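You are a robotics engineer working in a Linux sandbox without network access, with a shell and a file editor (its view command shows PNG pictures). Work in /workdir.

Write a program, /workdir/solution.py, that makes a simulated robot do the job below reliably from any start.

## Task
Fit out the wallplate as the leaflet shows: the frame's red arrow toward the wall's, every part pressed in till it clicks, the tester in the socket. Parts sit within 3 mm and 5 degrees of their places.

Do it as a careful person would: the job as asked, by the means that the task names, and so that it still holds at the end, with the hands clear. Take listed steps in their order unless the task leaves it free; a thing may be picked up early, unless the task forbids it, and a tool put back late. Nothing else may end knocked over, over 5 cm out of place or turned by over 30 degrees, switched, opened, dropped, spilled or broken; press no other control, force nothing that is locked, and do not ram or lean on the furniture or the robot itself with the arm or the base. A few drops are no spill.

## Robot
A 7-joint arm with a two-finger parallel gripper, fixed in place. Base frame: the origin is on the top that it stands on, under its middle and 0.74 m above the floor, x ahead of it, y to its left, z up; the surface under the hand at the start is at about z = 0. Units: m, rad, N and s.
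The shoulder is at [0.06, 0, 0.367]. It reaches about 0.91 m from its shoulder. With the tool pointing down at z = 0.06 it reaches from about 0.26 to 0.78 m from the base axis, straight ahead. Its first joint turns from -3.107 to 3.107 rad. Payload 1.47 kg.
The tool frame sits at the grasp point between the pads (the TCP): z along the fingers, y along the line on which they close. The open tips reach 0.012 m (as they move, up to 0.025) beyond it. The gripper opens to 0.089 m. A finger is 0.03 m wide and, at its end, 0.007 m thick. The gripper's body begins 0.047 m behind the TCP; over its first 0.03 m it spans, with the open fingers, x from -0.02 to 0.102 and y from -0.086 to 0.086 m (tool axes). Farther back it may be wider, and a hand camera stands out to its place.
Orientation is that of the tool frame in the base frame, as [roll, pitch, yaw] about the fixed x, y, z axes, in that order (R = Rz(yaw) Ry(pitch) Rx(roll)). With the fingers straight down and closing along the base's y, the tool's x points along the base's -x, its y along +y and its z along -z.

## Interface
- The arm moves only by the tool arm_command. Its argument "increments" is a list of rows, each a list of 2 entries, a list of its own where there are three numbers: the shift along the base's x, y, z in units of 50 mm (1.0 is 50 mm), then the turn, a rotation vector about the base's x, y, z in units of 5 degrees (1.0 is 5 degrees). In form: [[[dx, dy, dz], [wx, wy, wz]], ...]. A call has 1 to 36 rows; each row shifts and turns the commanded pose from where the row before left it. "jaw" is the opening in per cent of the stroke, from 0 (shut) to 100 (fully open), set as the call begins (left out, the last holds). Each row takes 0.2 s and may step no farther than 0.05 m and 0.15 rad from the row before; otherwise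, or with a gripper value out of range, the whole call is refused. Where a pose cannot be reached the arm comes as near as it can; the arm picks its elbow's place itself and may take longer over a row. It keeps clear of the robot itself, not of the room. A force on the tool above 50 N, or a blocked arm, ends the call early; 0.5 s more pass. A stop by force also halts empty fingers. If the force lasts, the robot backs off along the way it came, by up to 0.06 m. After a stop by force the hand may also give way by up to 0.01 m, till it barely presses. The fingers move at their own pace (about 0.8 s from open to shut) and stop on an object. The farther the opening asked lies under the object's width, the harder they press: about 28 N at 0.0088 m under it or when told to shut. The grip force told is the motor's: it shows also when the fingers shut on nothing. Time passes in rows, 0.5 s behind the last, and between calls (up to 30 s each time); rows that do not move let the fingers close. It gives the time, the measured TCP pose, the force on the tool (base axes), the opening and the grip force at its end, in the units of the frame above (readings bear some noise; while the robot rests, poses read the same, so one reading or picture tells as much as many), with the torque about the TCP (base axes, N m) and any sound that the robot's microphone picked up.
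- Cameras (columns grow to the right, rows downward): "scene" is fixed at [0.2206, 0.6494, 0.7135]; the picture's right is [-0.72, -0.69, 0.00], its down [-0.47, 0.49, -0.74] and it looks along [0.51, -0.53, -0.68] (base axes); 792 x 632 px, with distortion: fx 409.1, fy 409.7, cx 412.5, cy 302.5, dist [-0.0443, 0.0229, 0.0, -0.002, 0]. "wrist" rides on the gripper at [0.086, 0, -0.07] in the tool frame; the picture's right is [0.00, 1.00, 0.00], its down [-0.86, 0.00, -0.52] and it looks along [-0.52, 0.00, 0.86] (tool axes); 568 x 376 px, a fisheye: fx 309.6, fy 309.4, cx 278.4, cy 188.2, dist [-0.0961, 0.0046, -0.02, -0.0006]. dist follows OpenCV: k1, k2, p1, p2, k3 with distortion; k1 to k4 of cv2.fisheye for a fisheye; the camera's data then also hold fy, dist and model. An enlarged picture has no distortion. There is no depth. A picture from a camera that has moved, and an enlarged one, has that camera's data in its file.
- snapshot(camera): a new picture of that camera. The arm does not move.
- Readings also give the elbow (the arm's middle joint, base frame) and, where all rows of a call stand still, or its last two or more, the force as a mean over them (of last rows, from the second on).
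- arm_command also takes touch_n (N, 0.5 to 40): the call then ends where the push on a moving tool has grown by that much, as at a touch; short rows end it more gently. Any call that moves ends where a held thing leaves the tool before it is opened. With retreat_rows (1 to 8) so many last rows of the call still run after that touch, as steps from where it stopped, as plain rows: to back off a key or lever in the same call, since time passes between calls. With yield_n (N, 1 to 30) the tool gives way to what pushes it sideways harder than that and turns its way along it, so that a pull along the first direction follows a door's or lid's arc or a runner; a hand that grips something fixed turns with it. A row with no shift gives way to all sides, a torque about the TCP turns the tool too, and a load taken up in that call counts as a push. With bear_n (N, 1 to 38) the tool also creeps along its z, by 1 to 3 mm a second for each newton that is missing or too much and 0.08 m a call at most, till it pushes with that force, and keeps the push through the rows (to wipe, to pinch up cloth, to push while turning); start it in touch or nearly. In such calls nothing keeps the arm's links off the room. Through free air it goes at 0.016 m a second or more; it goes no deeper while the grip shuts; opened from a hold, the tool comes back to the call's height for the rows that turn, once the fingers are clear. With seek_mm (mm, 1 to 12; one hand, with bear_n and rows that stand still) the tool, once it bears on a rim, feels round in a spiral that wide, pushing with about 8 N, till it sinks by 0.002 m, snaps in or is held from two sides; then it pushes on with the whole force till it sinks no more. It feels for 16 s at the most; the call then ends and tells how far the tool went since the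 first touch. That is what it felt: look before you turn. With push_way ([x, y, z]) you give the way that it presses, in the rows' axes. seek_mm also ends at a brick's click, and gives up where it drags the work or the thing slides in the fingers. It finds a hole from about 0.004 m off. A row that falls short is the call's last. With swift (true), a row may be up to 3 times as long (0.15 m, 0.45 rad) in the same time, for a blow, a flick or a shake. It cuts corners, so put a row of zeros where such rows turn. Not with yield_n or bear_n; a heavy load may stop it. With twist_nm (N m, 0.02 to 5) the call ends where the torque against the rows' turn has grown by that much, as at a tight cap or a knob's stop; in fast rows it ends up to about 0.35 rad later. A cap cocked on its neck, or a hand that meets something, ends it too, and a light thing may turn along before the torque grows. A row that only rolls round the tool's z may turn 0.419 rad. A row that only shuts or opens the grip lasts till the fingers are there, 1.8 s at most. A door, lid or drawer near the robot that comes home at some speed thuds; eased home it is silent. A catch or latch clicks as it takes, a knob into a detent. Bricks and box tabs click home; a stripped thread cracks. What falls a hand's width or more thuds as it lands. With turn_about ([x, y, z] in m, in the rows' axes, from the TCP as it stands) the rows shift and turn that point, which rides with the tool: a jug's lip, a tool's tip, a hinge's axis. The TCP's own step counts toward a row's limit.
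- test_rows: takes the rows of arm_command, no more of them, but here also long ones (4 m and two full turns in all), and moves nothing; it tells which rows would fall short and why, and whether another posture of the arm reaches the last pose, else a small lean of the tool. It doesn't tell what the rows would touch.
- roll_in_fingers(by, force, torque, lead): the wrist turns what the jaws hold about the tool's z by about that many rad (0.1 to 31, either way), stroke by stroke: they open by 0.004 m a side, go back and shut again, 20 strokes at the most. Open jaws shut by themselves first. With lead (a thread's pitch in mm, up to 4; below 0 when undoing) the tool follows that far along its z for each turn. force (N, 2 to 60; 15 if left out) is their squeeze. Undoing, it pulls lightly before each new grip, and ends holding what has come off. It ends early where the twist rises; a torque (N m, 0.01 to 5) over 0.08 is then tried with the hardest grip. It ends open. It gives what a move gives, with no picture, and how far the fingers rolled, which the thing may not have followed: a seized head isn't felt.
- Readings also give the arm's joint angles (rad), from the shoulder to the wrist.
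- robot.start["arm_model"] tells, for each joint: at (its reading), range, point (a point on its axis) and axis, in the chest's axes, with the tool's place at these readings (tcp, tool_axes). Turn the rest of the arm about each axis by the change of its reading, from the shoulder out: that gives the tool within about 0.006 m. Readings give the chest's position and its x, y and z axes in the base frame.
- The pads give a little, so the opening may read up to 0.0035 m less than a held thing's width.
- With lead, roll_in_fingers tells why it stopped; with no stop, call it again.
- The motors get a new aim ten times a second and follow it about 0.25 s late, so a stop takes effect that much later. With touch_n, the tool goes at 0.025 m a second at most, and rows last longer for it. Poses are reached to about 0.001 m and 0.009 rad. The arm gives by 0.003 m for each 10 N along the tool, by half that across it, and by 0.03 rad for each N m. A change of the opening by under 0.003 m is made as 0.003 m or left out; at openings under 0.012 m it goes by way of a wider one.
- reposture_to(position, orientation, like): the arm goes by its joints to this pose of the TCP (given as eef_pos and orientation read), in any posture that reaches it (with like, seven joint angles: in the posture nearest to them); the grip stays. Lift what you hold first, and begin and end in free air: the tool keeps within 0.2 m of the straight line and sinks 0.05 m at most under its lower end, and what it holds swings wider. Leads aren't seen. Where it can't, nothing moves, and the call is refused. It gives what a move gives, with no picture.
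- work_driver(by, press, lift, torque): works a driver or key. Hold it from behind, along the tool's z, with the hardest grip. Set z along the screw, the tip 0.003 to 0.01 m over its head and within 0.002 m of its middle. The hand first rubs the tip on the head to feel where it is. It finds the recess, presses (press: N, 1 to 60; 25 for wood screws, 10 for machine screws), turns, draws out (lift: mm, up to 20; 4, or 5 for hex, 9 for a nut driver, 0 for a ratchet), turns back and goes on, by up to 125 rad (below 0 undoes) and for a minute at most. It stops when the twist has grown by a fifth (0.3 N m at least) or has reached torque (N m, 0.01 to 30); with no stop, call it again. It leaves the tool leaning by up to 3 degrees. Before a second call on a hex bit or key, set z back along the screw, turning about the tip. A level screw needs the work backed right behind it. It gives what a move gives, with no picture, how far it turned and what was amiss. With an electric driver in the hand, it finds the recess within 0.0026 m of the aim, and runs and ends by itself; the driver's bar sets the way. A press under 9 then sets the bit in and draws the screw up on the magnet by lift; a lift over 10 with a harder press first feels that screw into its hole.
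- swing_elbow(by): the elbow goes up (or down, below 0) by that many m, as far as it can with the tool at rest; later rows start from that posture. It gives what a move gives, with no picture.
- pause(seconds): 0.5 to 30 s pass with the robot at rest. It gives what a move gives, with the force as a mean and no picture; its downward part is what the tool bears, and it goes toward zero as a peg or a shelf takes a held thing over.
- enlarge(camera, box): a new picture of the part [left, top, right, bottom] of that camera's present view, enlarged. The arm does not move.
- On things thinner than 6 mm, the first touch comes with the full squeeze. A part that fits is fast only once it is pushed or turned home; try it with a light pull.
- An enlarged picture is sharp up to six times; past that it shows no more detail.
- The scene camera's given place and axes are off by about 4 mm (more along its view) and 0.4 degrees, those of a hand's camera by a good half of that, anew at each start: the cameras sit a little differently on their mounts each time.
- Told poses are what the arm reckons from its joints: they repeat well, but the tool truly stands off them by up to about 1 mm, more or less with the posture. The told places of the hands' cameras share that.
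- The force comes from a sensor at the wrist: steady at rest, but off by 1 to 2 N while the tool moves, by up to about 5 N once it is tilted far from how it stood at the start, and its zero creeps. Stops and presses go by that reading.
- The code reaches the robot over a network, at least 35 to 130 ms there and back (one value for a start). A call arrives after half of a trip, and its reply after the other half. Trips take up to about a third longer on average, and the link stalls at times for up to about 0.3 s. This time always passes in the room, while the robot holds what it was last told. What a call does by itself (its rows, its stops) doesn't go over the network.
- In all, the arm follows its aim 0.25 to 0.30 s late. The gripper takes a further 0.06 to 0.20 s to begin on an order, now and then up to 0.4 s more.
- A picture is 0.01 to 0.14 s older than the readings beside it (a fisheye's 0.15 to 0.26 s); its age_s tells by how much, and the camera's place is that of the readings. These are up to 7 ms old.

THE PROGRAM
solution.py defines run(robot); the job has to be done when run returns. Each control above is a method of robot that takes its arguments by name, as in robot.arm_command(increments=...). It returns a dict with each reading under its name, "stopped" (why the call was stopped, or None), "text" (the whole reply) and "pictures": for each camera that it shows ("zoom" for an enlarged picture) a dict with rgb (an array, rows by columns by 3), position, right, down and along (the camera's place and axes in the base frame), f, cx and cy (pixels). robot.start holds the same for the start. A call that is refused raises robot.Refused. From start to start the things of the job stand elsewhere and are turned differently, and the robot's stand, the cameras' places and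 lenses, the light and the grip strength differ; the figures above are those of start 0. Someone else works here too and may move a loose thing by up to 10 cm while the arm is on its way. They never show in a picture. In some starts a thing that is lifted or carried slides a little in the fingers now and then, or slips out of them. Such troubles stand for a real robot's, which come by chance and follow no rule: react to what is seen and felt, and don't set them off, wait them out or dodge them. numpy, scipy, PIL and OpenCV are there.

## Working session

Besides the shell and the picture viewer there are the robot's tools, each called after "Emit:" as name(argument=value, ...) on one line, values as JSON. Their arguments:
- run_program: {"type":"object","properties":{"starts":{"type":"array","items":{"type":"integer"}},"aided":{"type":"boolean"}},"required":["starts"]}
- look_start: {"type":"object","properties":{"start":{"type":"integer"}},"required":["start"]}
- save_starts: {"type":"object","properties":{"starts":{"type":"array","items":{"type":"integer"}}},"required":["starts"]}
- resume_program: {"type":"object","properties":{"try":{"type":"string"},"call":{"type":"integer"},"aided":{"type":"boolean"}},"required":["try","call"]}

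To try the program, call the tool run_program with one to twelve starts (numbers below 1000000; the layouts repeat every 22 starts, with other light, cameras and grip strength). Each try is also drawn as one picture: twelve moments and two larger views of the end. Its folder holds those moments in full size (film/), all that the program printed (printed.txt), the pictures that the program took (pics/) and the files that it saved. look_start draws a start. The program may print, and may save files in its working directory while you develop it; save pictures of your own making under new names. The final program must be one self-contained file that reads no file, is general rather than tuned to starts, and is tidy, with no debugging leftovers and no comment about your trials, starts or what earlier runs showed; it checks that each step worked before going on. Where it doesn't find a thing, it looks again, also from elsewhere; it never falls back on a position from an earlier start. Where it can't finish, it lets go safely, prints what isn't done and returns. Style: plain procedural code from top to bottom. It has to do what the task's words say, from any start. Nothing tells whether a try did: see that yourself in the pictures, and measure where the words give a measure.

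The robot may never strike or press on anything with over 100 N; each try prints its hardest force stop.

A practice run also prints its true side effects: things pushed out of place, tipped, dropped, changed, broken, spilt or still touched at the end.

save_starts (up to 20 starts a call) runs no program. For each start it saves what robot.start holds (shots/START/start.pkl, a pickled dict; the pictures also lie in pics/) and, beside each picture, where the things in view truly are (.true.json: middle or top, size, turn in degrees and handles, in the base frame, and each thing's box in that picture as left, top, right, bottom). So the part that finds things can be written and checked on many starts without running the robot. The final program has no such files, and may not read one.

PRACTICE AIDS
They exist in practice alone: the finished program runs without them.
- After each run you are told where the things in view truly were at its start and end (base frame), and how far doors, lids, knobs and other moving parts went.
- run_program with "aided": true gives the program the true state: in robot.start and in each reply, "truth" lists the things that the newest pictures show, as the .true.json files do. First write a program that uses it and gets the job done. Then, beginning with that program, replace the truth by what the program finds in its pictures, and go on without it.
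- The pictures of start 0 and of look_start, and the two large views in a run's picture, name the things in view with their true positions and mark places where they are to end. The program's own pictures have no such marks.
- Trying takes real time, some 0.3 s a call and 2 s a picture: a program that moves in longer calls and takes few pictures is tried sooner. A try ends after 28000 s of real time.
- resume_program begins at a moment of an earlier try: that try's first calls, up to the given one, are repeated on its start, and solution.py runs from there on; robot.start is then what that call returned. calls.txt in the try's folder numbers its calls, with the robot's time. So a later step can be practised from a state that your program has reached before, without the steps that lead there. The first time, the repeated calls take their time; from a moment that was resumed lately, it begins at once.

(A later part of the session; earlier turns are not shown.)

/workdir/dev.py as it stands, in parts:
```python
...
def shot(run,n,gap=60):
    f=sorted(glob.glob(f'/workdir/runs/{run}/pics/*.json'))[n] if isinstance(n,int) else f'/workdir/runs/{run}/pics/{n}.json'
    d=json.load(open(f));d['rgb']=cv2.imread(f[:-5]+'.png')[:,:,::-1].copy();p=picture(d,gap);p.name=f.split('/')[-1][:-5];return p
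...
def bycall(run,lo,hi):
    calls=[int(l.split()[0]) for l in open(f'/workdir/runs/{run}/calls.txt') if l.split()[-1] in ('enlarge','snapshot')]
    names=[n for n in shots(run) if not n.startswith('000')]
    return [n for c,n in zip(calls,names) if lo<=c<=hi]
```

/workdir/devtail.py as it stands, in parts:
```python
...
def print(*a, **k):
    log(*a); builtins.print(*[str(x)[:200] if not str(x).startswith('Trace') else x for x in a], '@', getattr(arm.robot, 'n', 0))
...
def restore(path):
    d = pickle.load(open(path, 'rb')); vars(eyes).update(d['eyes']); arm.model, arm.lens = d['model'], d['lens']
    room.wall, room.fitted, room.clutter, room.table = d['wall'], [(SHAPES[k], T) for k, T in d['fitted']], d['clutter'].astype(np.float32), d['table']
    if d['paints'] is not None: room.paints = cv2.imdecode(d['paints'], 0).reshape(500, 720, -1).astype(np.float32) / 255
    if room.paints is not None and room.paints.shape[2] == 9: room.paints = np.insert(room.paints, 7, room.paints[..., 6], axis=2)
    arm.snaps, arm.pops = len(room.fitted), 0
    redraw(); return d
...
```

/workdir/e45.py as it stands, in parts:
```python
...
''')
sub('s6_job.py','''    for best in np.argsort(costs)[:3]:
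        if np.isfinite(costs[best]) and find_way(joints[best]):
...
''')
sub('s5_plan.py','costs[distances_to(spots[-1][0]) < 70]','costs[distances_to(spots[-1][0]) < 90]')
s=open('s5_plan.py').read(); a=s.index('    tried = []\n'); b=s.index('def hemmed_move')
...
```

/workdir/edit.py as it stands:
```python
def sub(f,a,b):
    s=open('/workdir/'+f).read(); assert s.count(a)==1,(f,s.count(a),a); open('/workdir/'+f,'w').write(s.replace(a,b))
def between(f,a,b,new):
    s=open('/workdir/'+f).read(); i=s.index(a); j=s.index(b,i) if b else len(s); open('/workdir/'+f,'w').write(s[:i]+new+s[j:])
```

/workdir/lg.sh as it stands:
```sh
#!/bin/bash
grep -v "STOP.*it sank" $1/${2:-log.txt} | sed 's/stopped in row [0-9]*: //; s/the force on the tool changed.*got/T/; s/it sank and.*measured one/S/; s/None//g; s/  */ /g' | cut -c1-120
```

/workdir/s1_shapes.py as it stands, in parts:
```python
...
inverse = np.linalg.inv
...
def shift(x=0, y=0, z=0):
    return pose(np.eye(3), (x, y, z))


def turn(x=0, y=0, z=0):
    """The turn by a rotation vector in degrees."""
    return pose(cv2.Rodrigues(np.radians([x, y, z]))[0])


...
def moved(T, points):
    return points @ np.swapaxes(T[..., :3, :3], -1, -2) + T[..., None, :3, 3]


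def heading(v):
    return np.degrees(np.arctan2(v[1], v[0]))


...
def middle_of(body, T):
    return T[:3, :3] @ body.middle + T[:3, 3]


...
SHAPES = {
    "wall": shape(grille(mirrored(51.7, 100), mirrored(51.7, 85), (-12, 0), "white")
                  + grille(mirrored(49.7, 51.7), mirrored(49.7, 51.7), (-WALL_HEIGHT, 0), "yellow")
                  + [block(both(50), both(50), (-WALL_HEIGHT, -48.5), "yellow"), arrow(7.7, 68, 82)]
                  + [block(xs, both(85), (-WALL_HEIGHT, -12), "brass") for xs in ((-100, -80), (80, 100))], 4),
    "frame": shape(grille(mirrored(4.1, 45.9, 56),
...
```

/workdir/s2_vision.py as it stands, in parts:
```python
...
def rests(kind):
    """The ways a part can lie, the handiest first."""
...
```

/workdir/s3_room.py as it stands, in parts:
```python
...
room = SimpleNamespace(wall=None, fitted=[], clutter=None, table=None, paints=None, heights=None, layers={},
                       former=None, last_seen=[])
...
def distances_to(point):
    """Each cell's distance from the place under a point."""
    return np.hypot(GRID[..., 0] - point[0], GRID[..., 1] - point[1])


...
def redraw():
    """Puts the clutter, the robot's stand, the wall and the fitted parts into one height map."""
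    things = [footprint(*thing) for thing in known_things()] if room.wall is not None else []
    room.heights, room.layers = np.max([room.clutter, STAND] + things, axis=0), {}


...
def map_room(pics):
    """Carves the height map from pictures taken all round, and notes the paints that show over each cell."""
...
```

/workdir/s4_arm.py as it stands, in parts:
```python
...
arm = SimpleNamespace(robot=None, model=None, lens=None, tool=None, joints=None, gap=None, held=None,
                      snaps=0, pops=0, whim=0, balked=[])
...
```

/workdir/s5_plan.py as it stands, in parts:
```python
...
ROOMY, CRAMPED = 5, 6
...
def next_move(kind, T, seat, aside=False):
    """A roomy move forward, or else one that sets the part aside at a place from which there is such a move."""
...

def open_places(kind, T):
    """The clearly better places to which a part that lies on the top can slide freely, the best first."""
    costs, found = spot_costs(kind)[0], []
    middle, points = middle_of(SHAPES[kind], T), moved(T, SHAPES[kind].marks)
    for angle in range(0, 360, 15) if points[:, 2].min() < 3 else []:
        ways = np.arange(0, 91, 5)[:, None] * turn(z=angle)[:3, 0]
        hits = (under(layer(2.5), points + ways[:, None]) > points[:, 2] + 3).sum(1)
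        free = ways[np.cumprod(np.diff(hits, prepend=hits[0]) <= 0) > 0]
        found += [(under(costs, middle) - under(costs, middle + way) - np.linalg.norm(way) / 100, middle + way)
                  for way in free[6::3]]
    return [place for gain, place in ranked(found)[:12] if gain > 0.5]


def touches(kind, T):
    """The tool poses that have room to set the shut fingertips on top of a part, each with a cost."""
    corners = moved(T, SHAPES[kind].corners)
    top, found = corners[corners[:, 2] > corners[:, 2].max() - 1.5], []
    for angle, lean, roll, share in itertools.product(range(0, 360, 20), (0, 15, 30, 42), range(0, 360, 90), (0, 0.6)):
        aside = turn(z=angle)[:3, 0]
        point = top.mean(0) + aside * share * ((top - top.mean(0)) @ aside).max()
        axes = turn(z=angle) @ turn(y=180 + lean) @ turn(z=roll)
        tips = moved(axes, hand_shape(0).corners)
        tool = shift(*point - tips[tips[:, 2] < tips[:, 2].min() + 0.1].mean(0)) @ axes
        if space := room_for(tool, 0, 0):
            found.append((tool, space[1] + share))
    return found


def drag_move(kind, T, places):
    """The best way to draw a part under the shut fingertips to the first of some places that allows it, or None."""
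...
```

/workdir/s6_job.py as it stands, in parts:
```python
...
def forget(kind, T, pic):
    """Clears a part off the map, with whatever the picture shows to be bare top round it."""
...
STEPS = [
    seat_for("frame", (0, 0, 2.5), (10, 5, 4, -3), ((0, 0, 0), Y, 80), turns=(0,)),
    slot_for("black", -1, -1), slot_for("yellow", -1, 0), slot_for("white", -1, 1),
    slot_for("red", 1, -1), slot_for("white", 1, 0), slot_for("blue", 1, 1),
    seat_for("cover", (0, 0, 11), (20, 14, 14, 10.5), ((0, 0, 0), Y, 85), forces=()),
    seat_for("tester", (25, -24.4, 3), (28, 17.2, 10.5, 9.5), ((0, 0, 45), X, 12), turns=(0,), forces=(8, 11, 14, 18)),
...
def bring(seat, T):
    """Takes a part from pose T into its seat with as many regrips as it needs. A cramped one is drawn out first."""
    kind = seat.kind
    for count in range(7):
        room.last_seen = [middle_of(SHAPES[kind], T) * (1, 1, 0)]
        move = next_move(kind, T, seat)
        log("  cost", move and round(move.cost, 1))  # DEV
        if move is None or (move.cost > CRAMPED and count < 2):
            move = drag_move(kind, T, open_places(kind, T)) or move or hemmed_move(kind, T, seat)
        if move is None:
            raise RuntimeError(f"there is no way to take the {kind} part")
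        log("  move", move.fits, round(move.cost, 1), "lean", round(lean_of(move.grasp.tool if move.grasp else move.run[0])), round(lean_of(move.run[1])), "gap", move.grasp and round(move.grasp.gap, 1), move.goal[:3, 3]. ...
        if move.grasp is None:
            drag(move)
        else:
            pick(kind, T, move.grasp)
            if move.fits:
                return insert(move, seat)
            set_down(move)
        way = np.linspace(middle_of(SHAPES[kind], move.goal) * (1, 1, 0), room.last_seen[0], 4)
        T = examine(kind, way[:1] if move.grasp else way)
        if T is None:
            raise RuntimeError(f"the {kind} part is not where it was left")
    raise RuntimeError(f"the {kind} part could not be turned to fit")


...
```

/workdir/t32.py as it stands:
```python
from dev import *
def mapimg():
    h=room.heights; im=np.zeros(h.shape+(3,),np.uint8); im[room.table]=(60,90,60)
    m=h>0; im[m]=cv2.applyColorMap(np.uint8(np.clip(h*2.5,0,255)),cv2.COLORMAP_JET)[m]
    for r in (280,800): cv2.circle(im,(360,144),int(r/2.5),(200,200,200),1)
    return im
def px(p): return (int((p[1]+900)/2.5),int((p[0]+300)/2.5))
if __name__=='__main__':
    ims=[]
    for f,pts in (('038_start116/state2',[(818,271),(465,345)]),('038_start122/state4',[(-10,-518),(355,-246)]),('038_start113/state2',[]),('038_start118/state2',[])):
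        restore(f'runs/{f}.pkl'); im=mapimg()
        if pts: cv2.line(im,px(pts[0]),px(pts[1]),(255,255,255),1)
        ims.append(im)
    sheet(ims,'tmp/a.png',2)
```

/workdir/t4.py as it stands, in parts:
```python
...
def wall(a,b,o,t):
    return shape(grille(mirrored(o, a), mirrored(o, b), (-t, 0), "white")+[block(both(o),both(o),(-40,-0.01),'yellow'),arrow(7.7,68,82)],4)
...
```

```bash
cd /workdir && ./lg.sh runs/043_start129 | tail -70 | cut -c1-200; cat t35.py; cat t22.py; cat dev.py; cat x17.py; ls runs/043_start129 runs/043_start129/film
```

```text
 identify white white 0.9 [469. 350.8 22. ] [-0. 0. 30.] 1
 cost 0.5
 move True 0.5 lean 0 0 gap 58 [548. 166. 55.]
 last 0.98 [-0. -0.2 -0. ]
 picked 41.9 of 42 [-0. 0.5 -0.6] bias [-1.3 0.2 1.7] [ 0.2 0.9 -0.1] 0.97
 hold 0.99 [-0.5 0.1 0.7] [-0. -0. 0.]
 touch [-0.4 -0. 0.8]
 push 20 [24.8 5.1 28.7] 1
 eased [-0.2 -0.1 -0.5]
STEP 6 blue call 757 t 1039 cpu 74
 identify blue blue 0.66 [328.4 219. 11.8] [82. 30. 32.] 1
 cost 2.9
 move False 2.9 lean 30 56 gap 62.9 [470. 352. 22.]
 last 0.91 [-0.2 0.2 -0. ]
 picked 46.8 of 46.9 [ 0.7 -0.7 0.3] bias [-1.5 0.2 1.8] [0. 0. 0.1] 0.97
 hold 0.98 [0.6 0.5 0.3] [-0. -0.7 -0.1]
 set [0.6 0.1 1.1]
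 identify blue blue 0.88 [469.9 353.1 22. ] [ 0. 0. 90.] 1
 cost 0.4
 move True 0.4 lean 0 0 gap 58 [565. 148. 55.]
 last 0.98 [-0.2 -0.2 -0. ]
 picked 41.9 of 42 [-0.2 -0. -0.7] bias [-1.2 0.7 1.8] [-0.2 0.9 -0.1] 0.98
 STOP 803 reposture_to the held thing left the tool; the commanded pose is now the measured one
 fell from [469. 299. 88.]
Trouble with the blue part: the blue part slipped out of the fingers.
 survey 8
 identify blue white 0.0 [473.9 382.5 23.2] [ 111. 15. -126.] 1
 identify blue white 0.0 [498.2 293.4 23.2] [-115. 7. 132.] 1
 strange [0.343]
 identify blue blue 0.11 [531.2 268.3 16.9] [ -34. 67. -108.] 4
 identify blue white 0.0 [455.2 373.3 23.2] [-87. 45. 99.] 1
 identify blue white 0.0 [497.4 290.6 23.2] [-107. 21. 122.] 1
 identify blue blue 0.49 [529.9 272. 11.8] [75. 49. 53.] 1
 identify blue blue 0.8 [529.5 272.4 11.8] [75. 49. 53.] 2
 cost 
Trouble with the blue part: there is no way to take the blue part.
 survey 8
 identify blue blue 0.9 [529.2 272.4 11.8] [75. 49. 53.] 1
 cost 
Trouble with the blue part: there is no way to take the blue part.
 survey 8
 identify blue blue 0.89 [528.8 272.6 11.8] [75. 49. 53.] 1
 cost 
Trouble with the blue part: there is no way to take the blue part.
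 survey 8
 identify blue blue 0.9 [529.3 272.6 11.8] [75. 49. 53.] 1
 cost 
Trouble with the blue part: there is no way to take the blue part.
 survey 8
 identify blue blue 0.67 [529.5 272.5 11.8] [75. 49. 53.] 1
 cost 
Trouble with the blue part: there is no way to take the blue part.
 survey 8
 identify blue blue 0.68 [529.4 272.5 11.8] [75. 49. 53.] 1
 cost 
Trouble with the blue part: there is no way to take the blue part.
 survey 8
 identify blue blue 0.9 [529.3 273. 11.8] [75. 49. 53.] 1
 cost 
Trouble with the blue part: there is no way to take the blue part.
 survey 8
 identify blue blue 0.9 [529. 272.5 11.8] [75. 49. 53.] 1
 cost 
Trouble with the blue part: there is no way to take the blue part.
 survey 8
 identify blue blue 0.65 [529.3 272.4 11.8] [75. 49. 53.] 1
 cost 
Trouble with the blue part: there is no way to take the blue part.
Stopped: the blue part did not click home. Not fitted: blue, cover, tester, knob
END call 1157 t 1562 cpu 149
from t32 import *
run='038_start122';restore(f'runs/{run}/state4.pkl')
names=[n for n in bycall(run,671,712) if 'wrist' in n];print(names)
map_room([shot(run,n,88.8) for n in names])
room.last_seen=[np.array([-10,-518,0.]),np.array([150,-400,0.])]
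print([p[:2].tolist() for p in likely_places('red',rests('red'),6)])
T=shift(183.5,-350.8,11.9)@turn(62,-72,-78)
forget('red',T,shot(run,'2205_zoom',88.8))
i,j=px((190,-352))[::-1]
arm.joints=np.array([-1.2,0,0,1.4,0,1.4,0]);arm.gap=60
t=time.time();mv=next_move('red',T,STEPS[4]);print(time.time()-t,mv and (mv.cost,mv.grasp.gap,mv.grasp.pinch.depth,mv.grasp.tool.round(2)))
for k in range(3):
    t=time.time();mv=hemmed_move('red',T,STEPS[4]);print(time.time()-t,mv and (mv.cost,mv.grasp.gap,mv.grasp.pinch.depth,mv.grasp.tool.round(2)[:3]));arm.balked.append(mv.grasp.tool)
from dev import *
def tile(run,names,size=400):
    return [cv2.putText(cv2.resize(cv2.imread(f'runs/{run}/pics/{n}.png'),(size,size),interpolation=cv2.INTER_AREA),run[4:]+' '+n,(4,14),0,0.5,(0,255,255),1) for n in names]
def zooms(run,lo,hi): return [n for n in bycall(run,lo,hi) if "zoom" in n]
if __name__=='__main__':
    a=sys.argv[1:];ims=[]
    for i in range(0,len(a),3): ims+=tile(a[i],zooms(a[i],int(a[i+1]),int(a[i+2])))
    print(len(ims));sheet(ims,'tmp/a.png',4)
import os;os.environ['OPENBLAS_NUM_THREADS']='1'
import pickle,time,sys,glob,json,numpy;numpy.set_printoptions(suppress=True,linewidth=200)
exec(''.join(open(f).read() for f in sorted(glob.glob('/workdir/s[0-9]_*.py'))))
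from sheet import sheet
KIND={'grey support frame':'frame','white cover plate':'cover','white dimmer knob':'knob','orange socket tester':'tester','white switch module':'white','blue dimmer module':'blue','yellow bell push module':'yellow','black aerial module':'black','red socket module':'red'}
SETS=(0,3,5,8,10,11,12,13,15,18,20,21)
def load(s):
    D=pickle.load(open(f'/workdir/runs/013_start{s}/pics.pkl','rb'));D['W'][:3,3]*=1000
    P=[]
    for p in D['pics']:
        q=picture(p,p['width']*1000);q.tag=p['tag'];q.thing=p.get('thing');q.truth=p.get('truth');P.append(q)
    return D,P
def draw(pic,body,T,known=(),im=None):
    im=np.ascontiguousarray(pic.rgb[:,:,::-1]).copy() if im is None else im
    idx,w=edges_seen(pic,body,T,known)
    for a,b in zip(pixels(pic,moved(T,body.marks[idx]))[0],w): cv2.circle(im,tuple(np.round(a*16).astype(int)),24,(0,255,0) if b==1 else (255,0,255),-1,cv2.LINE_AA,4)
    return im
COL=np.array([(0,110,0),(30,30,30),(150,120,120),(255,255,255),(0,0,255),(0,128,255),(0,255,255),(0,220,220),(255,0,0),(60,110,150)],np.uint8)
def labels(pic): return COL[paint_fits(blurred(pic,1)).argmax(-1)]
exec(open('/workdir/devtail.py').read().split('real_run')[0])
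log=lambda *a,**k: builtins.print(*a)
print=builtins.print
def shot(run,n,gap=60):
    f=sorted(glob.glob(f'/workdir/runs/{run}/pics/*.json'))[n] if isinstance(n,int) else f'/workdir/runs/{run}/pics/{n}.json'
    d=json.load(open(f));d['rgb']=cv2.imread(f[:-5]+'.png')[:,:,::-1].copy();p=picture(d,gap);p.name=f.split('/')[-1][:-5];return p
def shots(run,lo=0,hi=9999): return [f.split('/')[-1][:-5] for f in sorted(glob.glob(f'/workdir/runs/{run}/pics/*.json'),key=lambda f:int(f.split('/')[-1].split('_')[0])) if 'true' not in f and lo<=int(f.split('/')[-1].split('_')[0])<=hi]
def bycall(run,lo,hi):
    calls=[int(l.split()[0]) for l in open(f'/workdir/runs/{run}/calls.txt') if l.split()[-1] in ('enlarge','snapshot')]
    names=[n for n in shots(run) if not n.startswith('000')]
    return [n for c,n in zip(calls,names) if lo<=c<=hi]


def experiment(robot):
    restore('/workdir/runs/038_start122/state4.pkl'); note(robot.pause(seconds=0.5))
    room.last_seen = [np.array([-10, -518, 0.]), middle_of(SHAPES["red"], arm.tool) * (1, 1, 0)]
    seat = STEPS[4]; arm.whim = 0
    for attempt in range(4):
        try:
            T = look_again("red")
            bring(seat, find("red", 8) if T is None else T); break
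        except TROUBLES as t: print(t)
    print("snaps", arm.snaps)
runs/043_start129:
calls.txt
film
film.png
log.txt
pics
printed.txt
solution.py
state0.pkl
state1.pkl
state2.pkl
state3.pkl
state4.pkl
state5.pkl
state6.pkl

runs/043_start129/film:
00_0s.png
01_46s.png
02_92s.png
03_131s.png
04_227s.png
05_360s.png
06_553s.png
07_721s.png
08_890s.png
09_1045s.png
10_1286s.png
11_1562s.png
```

```bash
cd /workdir && python t22.py 043_start129 800 900 && cat s1_shapes.py | sed -n 60,241p
```

```text
10

def facing(along, across, place=(0, 0, 0)):
    """The pose with z along one direction and y as near as can be to another."""
    z = unit(along)
    x = unit(np.cross(across, z))
    return pose(np.array([x, np.cross(z, x), z]).T, place)


# ---------------------------------------------------------------- shapes

# Each paint: its range of warmth, its greenness at both ends of that, and its range of brightness.
# All are logarithms of the colour against white.
PAINTS = {
    "top": ((-0.04, 0.08), (0.115, 0.09), (-1.6, -0.2)),
    "dark": ((-0.06, 0.08), (0.0, 0.0), (-3.0, -0.65)),
    "grey": ((-0.12, 0.03), (0.0, 0.0), (-1.1, -0.1)),
    "white": ((-0.05, 0.12), (-0.005, 0.01), (-0.45, 0.7)),
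    "red": ((0.45, 1.8), (-0.25, -0.45), (-1.9, -0.1)),
    "orange": ((0.45, 1.7), (-0.11, 0.14), (-1.4, 0.2)),
    "yellow": ((0.4, 2.4), (0.05, 0.77), (-1.6, 0.2)),
    "glossy yellow": ((0.28, 2.4), (0.04, 0.77), (-1.6, 0.2)),
    "blue": ((-1.1, -0.35), (0.11, 0.0), (-1.5, -0.1)),
    "brass": ((0.15, 0.8), (0.02, 0.17), (-1.6, 0.4)),
}
PAINT = {name: i for i, name in enumerate(PAINTS)}


def solid(points, paint):
    """A convex body, by its corners, faces and edges."""
    points = np.asarray(points, float)
    hull = ConvexHull(points)
    faces = hull.equations
    edges = [np.delete(corners, k) for i, corners in enumerate(hull.simplices)
             for k, j in enumerate(hull.neighbors[i]) if j > i and faces[i, :3] @ faces[j, :3] < 0.9999]
    return SimpleNamespace(corners=points[hull.vertices], faces=np.unique(faces.round(5) + 0.0, axis=0),
                           edges=points[np.array(edges)], paint=PAINT[paint])


def block(xs, ys, zs, paint, bevel=0):
    corners = np.array(list(itertools.product(xs, ys, zs)), float)
    inward = np.sign(corners.mean(0) - corners) * bevel
    return solid(np.vstack([corners + inward * mask for mask in 1 - np.eye(3)]), paint)


def prism(outline, zs, paint, T=np.eye(4)):
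    return solid(moved(T, np.array([(x, y, z) for x, y in outline for z in zs])), paint)


def circle(radius, x=0, y=0, sides=10):
    angles = np.arange(sides) * 2 * np.pi / sides
    return np.c_[x + radius * np.cos(angles), y + radius * np.sin(angles)]


def both(half):
    return -half, half


def grille(xs, ys, zs, paint):
    """Crossed bars, which lie between the first and second of xs, the third and fourth, and so on."""
    return ([block(bar, (ys[0], ys[-1]), zs, paint) for bar in np.reshape(xs, (-1, 2))]
            + [block((xs[0], xs[-1]), bar, zs, paint) for bar in np.reshape(ys, (-1, 2))])


def mirrored(*values):
    return [-v for v in values[::-1]] + list(values)


def shape(solids, spacing=2.0):
    """Solids packed for casting rays, with points strewn along their edges."""
    counts = [len(s.faces) for s in solids]
    edges = np.vstack([s.edges for s in solids])
    runs = edges[:, 1] - edges[:, 0]
    shares = [(np.arange(n) + 0.5) / max(n, 1) for n in (np.linalg.norm(runs, axis=1) / spacing + 0.6).astype(int)]
    edge = np.repeat(np.arange(len(edges)), [len(s) for s in shares])
    corners = np.vstack([s.corners for s in solids])
    middle = (corners.min(0) + corners.max(0)) / 2
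    return SimpleNamespace(
        solids=solids, corners=corners, middle=middle, radius=np.linalg.norm(corners - middle, axis=1).max(),
        faces=np.vstack([s.faces for s in solids]).astype(np.float32), starts=np.cumsum([0] + counts),
        paints=np.array([s.paint for s in solids] + [-1]),
        marks=edges[edge, 0] + np.concatenate(shares)[:, None] * runs[edge], runs=unit(runs[edge]))


def middle_of(body, T):
    return T[:3, :3] @ body.middle + T[:3, 3]


def cast(body, T, eye, rays):
    """How far rays from the eye go till they meet a body at pose T, and the paint and face that they meet."""
    eye, rays = (eye - T[:3, 3]) @ T[:3, :3], (rays @ T[:3, :3]).astype(np.float32)
    far, paint, face = np.full(len(rays), 1e6), np.full(len(rays), -1), np.zeros(len(rays), int)
    aim = body.middle - eye
    near = np.flatnonzero((rays @ aim) ** 2 > aim @ aim - body.radius ** 2)
    slopes = body.faces[:, :3] @ rays[near].T + np.float32(1e-12)
    depths = -(body.faces @ np.append(eye, 1)).astype(np.float32)[:, None] / slopes
    entries, exits = np.where(slopes < 0, depths, -1), np.where(slopes < 0, np.inf, depths)
    for i, (a, b) in enumerate(zip(body.starts, body.starts[1:])):
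        entry = entries[a:b].max(0)
        hit = (entry > 0) & (entry < exits[a:b].min(0)) & (entry < far[near])
        far[near[hit]], paint[near[hit]] = entry[hit], body.paints[i]
        face[near[hit]] = a + entries[a:b, hit].argmax(0)
    return far, paint, face


def module_shape(paint, front):
    """A module: z points out of its face, from the underside of its head."""
    screws = [prism(circle(2.6, x, -13), both(10.5), "brass", turn(x=90)) for x in both(11)]
    body = block(both(20.5), both(10.2), (-22, 0), "dark", 0 if paint == "red" else 0.6)
    tabs = [block(xs, both(6.95), (0, 1.5), paint) for xs in ((-23.45, -20), (20, 23.45))]
    head = block(both(21), both(11.8), (0, 0.5 if paint == "red" else 8.5), paint)
    return shape([body, head] + tabs + screws + front)


def socket_front():
    rim = [prism([(sx * 21, 0), (sx * 18.2, 0), (sx * 10.8, sy * 8.6), (sx * 10.8, sy * 11.8), (sx * 21, sy * 11.8)],
                 (0, 8.5), "red") for sx in both(1) for sy in both(1)]
    rim += [block(both(21), ys, (0, 8.5), "red") for ys in ((-11.8, -8.6), (8.6, 11.8))]
    return rim + [prism(circle(2.4, x, y), (0, 0.6), "dark") for x, y in PINS]


def tester_shape():
    """The tester: z points from its nose to its lamps, and its middle pin is set off toward y."""
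    nose = [(17.6, 0), (10.5, 8.05), (-10.5, 8.05), (-17.6, 0), (-10.5, -8.05), (10.5, -8.05)]
    return shape([block(both(19), both(11), (9, 45), "orange", 1.6), prism(nose, (0, 10), "orange")]
                 + [prism(circle(2, x, y, 8), (-19, 0), "brass") for x, y in PINS]
                 + [block(both(12.1), both(11.1), (z - 1, z + 1), "dark") for z in (22, 27, 32)])


def arrow(half, foot, tip):
    return prism([(-half, foot), (half, foot), (0, tip)], (-0.5, 0.05), "red")


PINS = ((-9.5, 0), (0, 3), (9.5, 0))
WALL_HEIGHT = 52.5
SHAPES = {
    "wall": shape(grille(mirrored(51.7, 100), mirrored(51.7, 85), (-12, 0), "white")
                  + grille(mirrored(49.7, 51.7), mirrored(49.7, 51.7), (-WALL_HEIGHT, 0), "yellow")
                  + [block(both(50), both(50), (-WALL_HEIGHT, -48.5), "yellow"), arrow(7.7, 68, 82)]
                  + [block(xs, both(85), (-WALL_HEIGHT, -12), "brass") for xs in ((-100, -80), (80, 100))], 4),
    "frame": shape(grille(mirrored(4.1, 45.9, 56),
                          mirrored(10.6, 13.8, 35, 56), (-2.5, 0), "grey")
                   + grille(mirrored(4.1, 45.9, 49.3), mirrored(10.6, 13.8, 35, 49.3), (-12.5, -2), "grey")
                   + [arrow(6, 40, 50)], 4),
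    "cover": shape(grille(mirrored(3.1, 46.8, 62), mirrored(37.1, 62), (-5.9, 0), "white")
                   + grille(mirrored(58, 62), mirrored(58, 62), (-11, -5), "white"), 4),
    "black": module_shape("dark", [prism(circle(4.6), (8, 17.5), "brass")]),
    "yellow": module_shape("glossy yellow", [prism(circle(8, sides=14), (8, 9.9), "dark")]),
    "white": module_shape("white", [block(both(19.7), both(9.3), (8, 9.4), "white")]),
    "red": module_shape("red", socket_front()),
    "blue": module_shape("blue", [prism(circle(3), (8, 18.5), "grey")]),
    "tester": tester_shape(),
    "knob": shape([solid([(*p, z) for r, z in ((10.1, 0), (9.8, 13), (8.8, 15)) for p in circle(r, sides=20)], "white"),
                   prism(circle(3), (-0.1, 1), "dark")], 3),
}
MODULES = ("black", "yellow", "white", "red", "blue")
LARGE = ("frame", "cover")


def tip_reach(gap):
    """How far the fingertips reach past the TCP at an opening."""
    return np.sqrt(55 ** 2 - (gap / 2 - 9) ** 2) - 30


@lru_cache(maxsize=None)
def hand_shape(gap):
    """The fingers (first two solids), their links and the gripper's body, in the tool frame."""
    tip, pad = tip_reach(gap), gap / 2
    knuckle_y, knuckle_z = np.interp(gap, (0, 44, 89), (52, 72, 86)), np.interp(gap, (0, 44, 89), (-40, -50, -68))
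    plate = [(side * x, tip - back) for x, back in ((15.5, 41), (15.5, 2), (13.5, 0)) for side in both(1)]
    link = [(pad, tip - 41), (pad + 14, tip - 40), (knuckle_y - 5, knuckle_z + 6), (knuckle_y, knuckle_z - 6),
            (40, -85), (12, -60)]
    solids = [solid([(x, side * y, z) for x, z in plate for y in (pad, pad + 6.5)], "dark") for side in both(1)]
    for side in both(1):
        solids.append(block(both(8), (side * pad, side * (pad + 13.5)), (tip - 45, tip - 7), "dark"))
        solids.append(solid([(x, side * y, z) for y, z in link for x in both(11)], "dark"))
    body = [(sx * x, sy * y, z) for x, y, z in ((24, 40, -46), (28, 52, -70), (38, 25, -110), (28, 52, -183),
                                                (38, 25, -183)) for sx in both(1) for sy in both(1)]
    return shape(solids + [solid(body, "white"), block((-56, -30), both(16), (-118, -82), "dark")], 6)


CAMERA_BODY = shape([solid([(x, y, z) for x, z in ((110, -87), (98, -66), (75, -79), (37, -112), (37, -132))
                            for y in both(13)], "dark")], 6)
```

View /workdir/tmp/a.png

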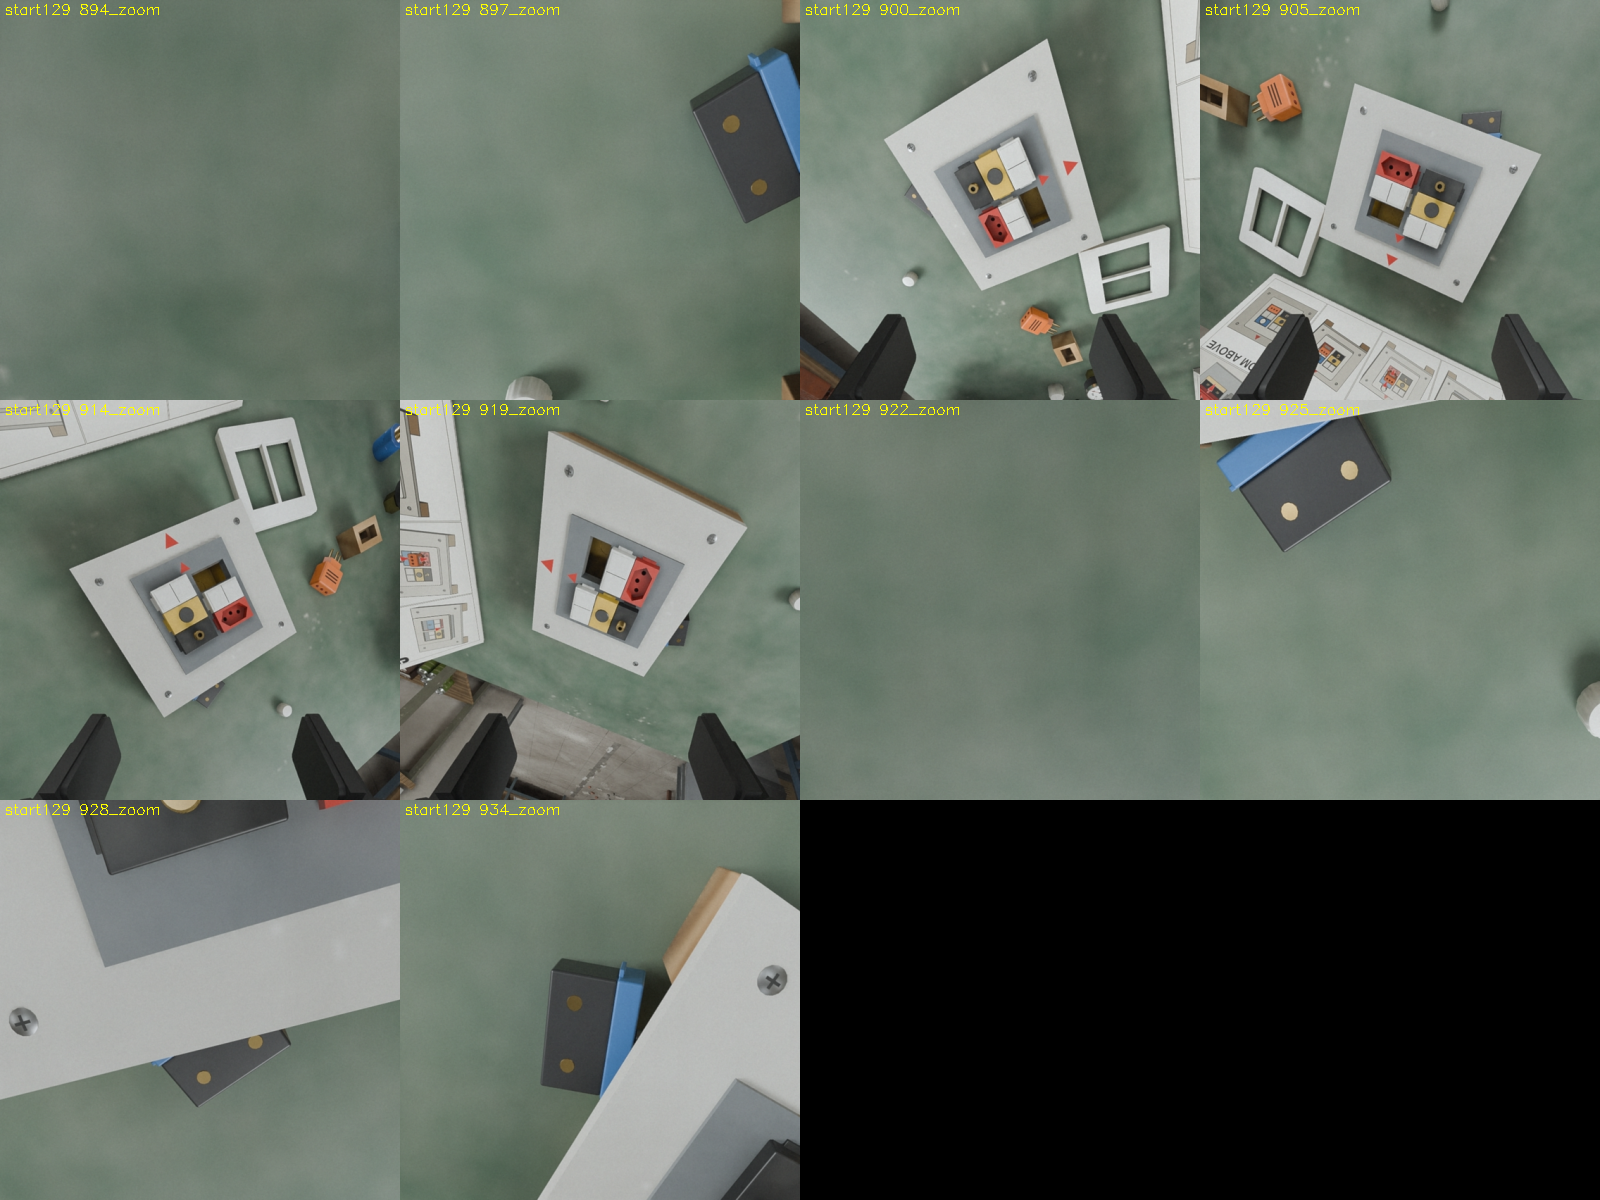

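```bash
cd /workdir; cat t32.py; cat devtail.py; cat > t55.py <<'E'
from t32 import *
run='043_start129';restore(f'runs/{run}/state6.pkl')
names=[n for n in bycall(run,901,945) if 'wrist' in n];print(names)
names=[n for n in bycall(run,803,835) if 'wrist' in n];print(names)
map_room([shot(run,n,88.8) for n in names])
T=shift(529.3,272.5,11.8)@turn(75,49,53)
print((inverse(room.wall)@T).round(2))
forget('blue',T,shot(run,'934_zoom',88.8))
j,i=px((529,272));print(room.heights[i-20:i+21:2,j-20:j+21:2].astype(int))
arm.joints=np.array([0.4,0,0,1.4,0,1.4,0]);arm.gap=60
t=time.time();print('open',[p.round() for p in open_places('blue',T)]);print(len(touches('blue',T)),time.time()-t)
E
python t55.py
```

```text
from dev import *
def mapimg():
    h=room.heights; im=np.zeros(h.shape+(3,),np.uint8); im[room.table]=(60,90,60)
    m=h>0; im[m]=cv2.applyColorMap(np.uint8(np.clip(h*2.5,0,255)),cv2.COLORMAP_JET)[m]
    for r in (280,800): cv2.circle(im,(360,144),int(r/2.5),(200,200,200),1)
    return im
def px(p): return (int((p[1]+900)/2.5),int((p[0]+300)/2.5))
if __name__=='__main__':
    ims=[]
    for f,pts in (('038_start116/state2',[(818,271),(465,345)]),('038_start122/state4',[(-10,-518),(355,-246)]),('038_start113/state2',[]),('038_start118/state2',[])):
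        restore(f'runs/{f}.pkl'); im=mapimg()
        if pts: cv2.line(im,px(pts[0]),px(pts[1]),(255,255,255),1)
        ims.append(im)
    sheet(ims,'tmp/a.png',2)


import pickle, time, traceback, builtins
def log(*a, **k):
    with open('log.txt', 'a') as f: builtins.print(*a, file=f)
def print(*a, **k):
    log(*a); builtins.print(*[str(x)[:200] if not str(x).startswith('Trace') else x for x in a], '@', getattr(arm.robot, 'n', 0))
class Counted:
    def __init__(self, robot): self.r, self.n, self.start, self.Refused = robot, 0, robot.start, robot.Refused
    def __getattr__(self, name):
        def call(**kw):
            self.n += 1
            try: rep = getattr(self.r, name)(**kw)
            except self.Refused as x:
                log('    REFUSED', self.n, name, str(x)[:20], arm.joints.round(2), np.round(kw.get('like', 0), 2)); raise
            if 't' in rep: self.t = rep['t']
            self.text = rep.get('text', '')
            if 'out of reach' in self.text: log('    SHORT', self.n, name, self.text.split('out of reach')[1].split(chr(10))[0][35:170], arm.joints.round(2))
            if 'truth' in rep and rep['truth']: self.truth = rep['truth']
            if rep.get('stopped') and 'as much as was asked' not in rep['stopped']: log('    STOP', self.n, name, rep['stopped'][:160])
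            if rep.get('heard') and rep['heard'] != 'snap': log('    HEARD', self.n, name, rep['heard'])
            return rep
        return call
if 'hook' not in globals():
    def hook(*a): pass
def checkpoint(seat):
    i = [k for k, s in enumerate(STEPS) if s is seat][0] if seat is not None else 'x'
    log('STEP', i, getattr(seat, 'kind', ''), 'call', arm.robot.n, 't', round(arm.robot.t), 'cpu', round(time.process_time()), flush=True)
    pickle.dump(dict(eyes=vars(eyes), model=arm.model, lens=arm.lens, n=arm.robot.n, wall=room.wall, fitted=[([k for k in SHAPES if SHAPES[k] is b][0], T) for b, T in room.fitted],
                     clutter=room.clutter.astype(np.uint16), table=room.table,
                     paints=None if room.paints is None else cv2.imencode('.png', np.uint8(room.paints.reshape(500, -1) * 255))[1]), open(f'state{i}.pkl', 'wb'))
def restore(path):
    d = pickle.load(open(path, 'rb')); vars(eyes).update(d['eyes']); arm.model, arm.lens = d['model'], d['lens']
    room.wall, room.fitted, room.clutter, room.table = d['wall'], [(SHAPES[k], T) for k, T in d['fitted']], d['clutter'].astype(np.float32), d['table']
    if d['paints'] is not None: room.paints = cv2.imdecode(d['paints'], 0).reshape(500, 720, -1).astype(np.float32) / 255
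    if room.paints is not None and room.paints.shape[2] == 9: room.paints = np.insert(room.paints, 7, room.paints[..., 6], axis=2)
    arm.snaps, arm.pops = len(room.fitted), 0
    redraw(); return d
real_run = run
def run(robot):
    np.set_printoptions(suppress=True, linewidth=200)
    robot = arm.robot = Counted(robot)
    try: (experiment if 'experiment' in globals() else real_run)(robot)
    except Exception: print(traceback.format_exc()[-900:])
    print('END call', robot.n, 't', round(robot.__dict__.get('t', 0)), 'cpu', round(time.process_time()))
['963_wrist', '973_wrist', '976_wrist', '980_wrist', '984_wrist', '987_wrist', '990_wrist', '994_wrist', '997_wrist']
['868_wrist', '871_wrist', '874_wrist', '878_wrist', '881_wrist', '884_wrist', '887_wrist', '890_wrist']
[[ -0.93   0.03  -0.36 -37.41]
 [ -0.36  -0.07   0.93 -88.67]
 [  0.     1.     0.08 -40.58]
 [  0.     0.     0.     1.  ]]
[[ 0  0  0  0  0  0  0  0  0  0  0  0  0  0  0  0  0  0  0  0  0]
 [52  0  0  0  0  0  0  0  0  0  0  0  0  0  0  0  0  0  0  0  0]
 [52 52  0  0  0  0  0  0  0  0  0  0  0  0  0  0  0  0  0  0  0]
 [52 52 52  0  0  0  0  0  0  0  0  0  0  0  0  0  0  0  0  0  0]
 [52 52 52 52  0  0  0  0  0  0  0  0  0  0  0  0  0  0  0  0  0]
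 [52 52 52 52 52  0  0  0  0  0  0  0  0  0  0  0  0  0  0  0  0]
 [52 52 52 52 52 52  0  0  0  0  0  0  0  0  0  0  0  0  0  0  0]
 [52 52 52 52 52 52 52  0  0  0  0  0  0  0  0  0  0  0  0  0  0]
 [52 52 52 52 52 52 52 52  0  0  0  0  0  0  0  0  0  0  0  0  0]
 [52 52 52 52 52 52 52 52 52  0  0  0  0  0  0  0  0  0  0  0  0]
 [54 52 52 52 52 52 52 52 52 52  0  0  0  0  0  0  0  0  0  0  0]
 [54 54 52 52 52 52 52 52 52 52 52  0  0  0  0  0  0  0  0  0  0]
 [54 54 54 52 52 52 52 52 52 52 52 52  0  0  0  0  0  0  0  0  0]
 [54 54 54 54 52 52 52 52 52 52 52 52 52  0  0  0  0  0  0  0  0]
 [54 54 54 54 54 52 52 52 52 52 52 52 52 52  0  0  0  0  0  0  0]
 [63 54 54 54 54 54 52 52 52 52 52 52 52 52 52  0  0  0  0  0  0]
 [63 63 54 54 54 54 54 52 52 52 52 52 52 52 52 52  0  0  0  0  0]
 [72 63 63 54 54 54 54 54 52 52 52 52 52 52 52 52 52  0  0  0  0]
 [72 63 63 63 54 54 54 54 54 52 52 52 52 52 52 52 52 52  0  0  0]
 [63 63 63 63 63 54 54 54 52 52 52 52 52 52 52 52 52 52 52  0  0]
 [63 63 63 63 54 54 54 52 52 52 52 52 52 52 52 52 52 52 52  0  0]]
open [array([483., 351.,  12.]), array([464., 337.,  12.]), array([475., 326.,  12.]), array([504., 360.,  12.]), array([490., 338.,  12.]), array([463., 311.,  12.]), array([508., 346.,  12.]), array([485., 316.,  12.]), array([498., 325.,  12.]), array([476., 303.,  12.]), array([455., 293.,  12.]), array([512., 331.,  12.])]
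0 0.34259915351867676
```

```bash
cd /workdir && nproc && cat > t56.py <<'E'
from t32 import *
from multiprocessing import Pool
def case(k):
    rng=np.random.default_rng(k)
    run=['043_start129','043_start130','043_start131','043_start132'][k%4];restore(f'runs/{run}/state6.pkl')
    kind=rng.choice(['blue','white','red','tester','knob'],p=[.25,.25,.2,.15,.15]);body=SHAPES[kind]
    rs=[r for r in rests(kind) if moved(r,body.corners)[:,2].max()<39];r=rs[rng.integers(len(rs))]
    side=-1 if rng.random()<.75 else 1
    L=turn(z=rng.uniform(0,360))@r;c=moved(L,body.corners)
    inner=rng.uniform(53,88)
    y=side*(inner-(side*c[:,1]).min());x=rng.uniform(-79-c[:,0].min(),79-c[:,0].max())
    out=(side*(c[:,1]+y)).max()-85
    T=room.wall@shift(x,y,-room.wall[2,3])@L
    near=distances_to(middle_of(body,T))<body.radius+35;room.clutter[near]=0;redraw()
    arm.joints=np.array([heading(T[:3,3])/57.3,0,0,1.4,0,1.4,0]);arm.gap=60
    seat=next(s for s in STEPS if s.kind==kind)
    t=time.time();mv=next_move(kind,T,seat);dr=drag_move(kind,T,open_places(kind,T))
    return kind,side,round(85-inner),round(out),mv and round(mv.cost,1),dr and round(dr.cost,1),round(time.time()-t,1)
if __name__=='__main__':
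    with Pool(os.cpu_count()) as p: R=p.map(case,range(int(sys.argv[1])))
    for r in sorted(R,key=lambda r:r[3]): print(*r)
    print(sum(r[4] is not None or r[5] is not None for r in R),len(R))
E
time python t56.py 48
```

```text
2
knob 1 30 -10 None None 1.8
knob 1 29 -9 None None 1.8
knob 1 14 6 None None 1.8
white 1 29 7 None None 1.7
knob 1 11 9 None None 1.8
knob -1 8 10 None None 1.7
white -1 18 12 None None 1.6
knob -1 7 13 None None 1.8
white -1 12 13 None None 1.7
red -1 21 15 None None 1.7
tester -1 30 15 None None 1.8
knob -1 2 18 5.4 2.7 19.4
blue -1 31 19 None None 1.6
blue -1 23 21 None None 1.6
knob -1 -1 21 2.9 1.8 1.6
red -1 12 22 12.8 2.6 7.0
white -1 21 24 None 1.9 1.7
red 1 21 27 None 3.8 1.8
white -1 20 29 None 1.8 1.7
blue -1 19 29 None 1.8 1.7
blue -1 21 31 None None 1.6
white 1 11 32 None 1.3 1.6
red -1 4 33 4.1 0.4 0.9
blue -1 18 33 10.6 0.8 2.3
red 1 14 35 None 1.3 1.7
white -1 16 36 10.6 2.0 2.7
white 1 11 36 None 1.3 1.7
tester 1 29 36 None None 1.8
red -1 12 37 8.5 1.2 2.2
blue -1 12 38 7.7 0.7 2.5
red -1 10 38 9.1 0.8 2.5
blue -1 11 38 6.9 0.6 2.5
blue 1 9 38 None 1.2 1.7
tester -1 24 40 11.8 2.6 2.2
red -1 11 41 7.8 0.5 2.5
red -1 9 42 8.5 0.6 2.4
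white -1 -2 43 4.0 0.3 2.3
tester -1 21 44 1.3 0.6 1.0
white -1 4 45 3.9 0.5 2.4
white -1 2 47 3.0 0.4 2.3
white -1 -1 48 4.5 0.2 2.2
tester -1 10 49 1.9 0.3 0.9
red -1 -1 49 4.1 0.3 2.3
tester -1 -2 50 3.7 0.2 2.5
blue -1 -2 51 4.5 0.6 2.6
red -1 -3 55 4.8 0.4 3.4
tester -1 10 60 4.7 0.3 2.6
tester 1 8 62 3.7 None 2.2
33 48
real	1m9.373s
user	2m0.763s
sys	0m0.332s
```

```bash
cd /workdir && python - <<'E'
from edit import sub
sub('s5_plan.py','''    top, found = corners[corners[:, 2] > corners[:, 2].max() - 1.5], []
    for angle, lean, roll, share in itertools.product(range(0, 360, 20), (0, 15, 30, 42), range(0, 360, 90), (0, 0.6)):
''','''    top, found = corners[corners[:, 2] > corners[:, 2].max() - 4.5], []
    for angle, lean, roll, share in itertools.product(range(0, 360, 20), (0, 15, 30, 42, 52), range(0, 360, 90),
                                                      (0, 0.55, 0.8)):
''')
sub('s5_plan.py','''def open_places(kind, T):''','''def overhung(kind, T):
    """Whether some of a part lies under the wall's face, so that it cannot be lifted."""
    corners = moved(inverse(room.wall) @ T, SHAPES[kind].corners)
    return (np.c_[abs(corners[:, :2]), corners[:, 2]] < (100, 85, -12)).all(1).any()


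def open_places(kind, T):''')
sub('s6_job.py','''        if move is None or (move.cost > CRAMPED and count < 2):''','''        if move is None or (count < 2 and (move.cost > CRAMPED or overhung(kind, T))):''')
E
python t55.py | tail -1; time python t56.py 48 | head -34; grep -n -B8 -A6 "no way to its aim" runs/043_start127/log.txt | cut -c1-220
```

```text
242 0.5946910381317139
knob 1 30 -10 None None 2.1
knob 1 29 -9 None None 2.1
knob 1 14 6 None None 2.0
white 1 29 7 None None 2.0
knob 1 11 9 None None 2.2
knob -1 8 10 None None 2.0
white -1 18 12 None None 1.9
knob -1 7 13 None 4.9 2.1
white -1 12 13 None None 2.0
red -1 21 15 None 4.9 2.1
tester -1 30 15 None None 2.1
knob -1 2 18 5.4 2.9 20.2
blue -1 31 19 None 2.8 1.9
blue -1 23 21 None 1.3 2.1
knob -1 -1 21 2.9 1.7 1.9
red -1 12 22 12.8 2.0 7.8
white -1 21 24 None 2.1 2.0
red 1 21 27 None 2.2 2.0
white -1 20 29 None 1.2 2.1
blue -1 19 29 None 1.3 2.1
blue -1 21 31 None 1.1 2.1
white 1 11 32 None 1.2 2.0
red -1 4 33 4.1 1.1 1.2
blue -1 18 33 10.6 1.3 2.6
red 1 14 35 None 1.2 2.1
white -1 16 36 10.6 1.4 2.9
white 1 11 36 None 1.2 2.0
tester 1 29 36 None None 2.1
red -1 12 37 8.5 1.1 2.5
blue -1 12 38 7.7 0.8 2.8
red -1 10 38 9.1 0.7 2.9
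blue -1 11 38 6.9 1.2 2.8
blue 1 9 38 None 0.9 2.0
tester -1 24 40 11.8 1.5 2.7
116-STEP 5 white call 459 t 622 cpu 41
117-  identify white white 0.88 [409.9  88.   11.8] [85. 11. 12.] 1
118-  cost 5.2
119-  move False 5.2 lean 0 0 gap 64.2 [420. 298.  12.]
120-  strayed [-0.7 -0.   0.7  0.  -0.  -0.   0. ]
121-  strayed [-0.7 -0.   0.7  0.  -0.  -0.   0. ]
122-  strayed [-0.7 -0.   0.7  0.  -0.  -0.   0. ]
123-  strayed [-0.7 -0.   0.7  0.  -0.  -0.   0. ]
124:Trouble with the white part: the arm found no way to its aim.
125-  survey 8
126-  identify white white 0.89 [409.8  87.8  11.8] [85. 11. 12.] 1
127-  cost 5.2
128-  move False 5.2 lean 0 0 gap 64.2 [420. 298.  12.]
129-  strayed [-0.6  0.   0.6 -0.   0.   0.  -0. ]
130-  strayed [-0.6  0.   0.6  0.   0.   0.  -0. ]
131-  strayed [-0.6  0.   0.6  0.   0.  -0.  -0. ]
132-  strayed [-0.6  0.   0.6 -0.   0.   0.  -0. ]
133:Trouble with the white part: the arm found no way to its aim.
134-  survey 8
135-  identify white white 0.9 [409.7  88.1  11.8] [85. 11. 12.] 1
136-  cost 5.2
137-  move False 5.2 lean 30 30 gap 64.2 [410. 298.  12.]
138-  last 0.89 [ 0.1  0.1 -0. ]
139-  picked 46.4 of 48.2 [0.1 0.6 0.2] bias [ 0.  -0.6  0.9] [-0.1  0.7 -0. ] 0.9
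real	1m17.461s
user	2m17.602s
sys	0m0.229s
```

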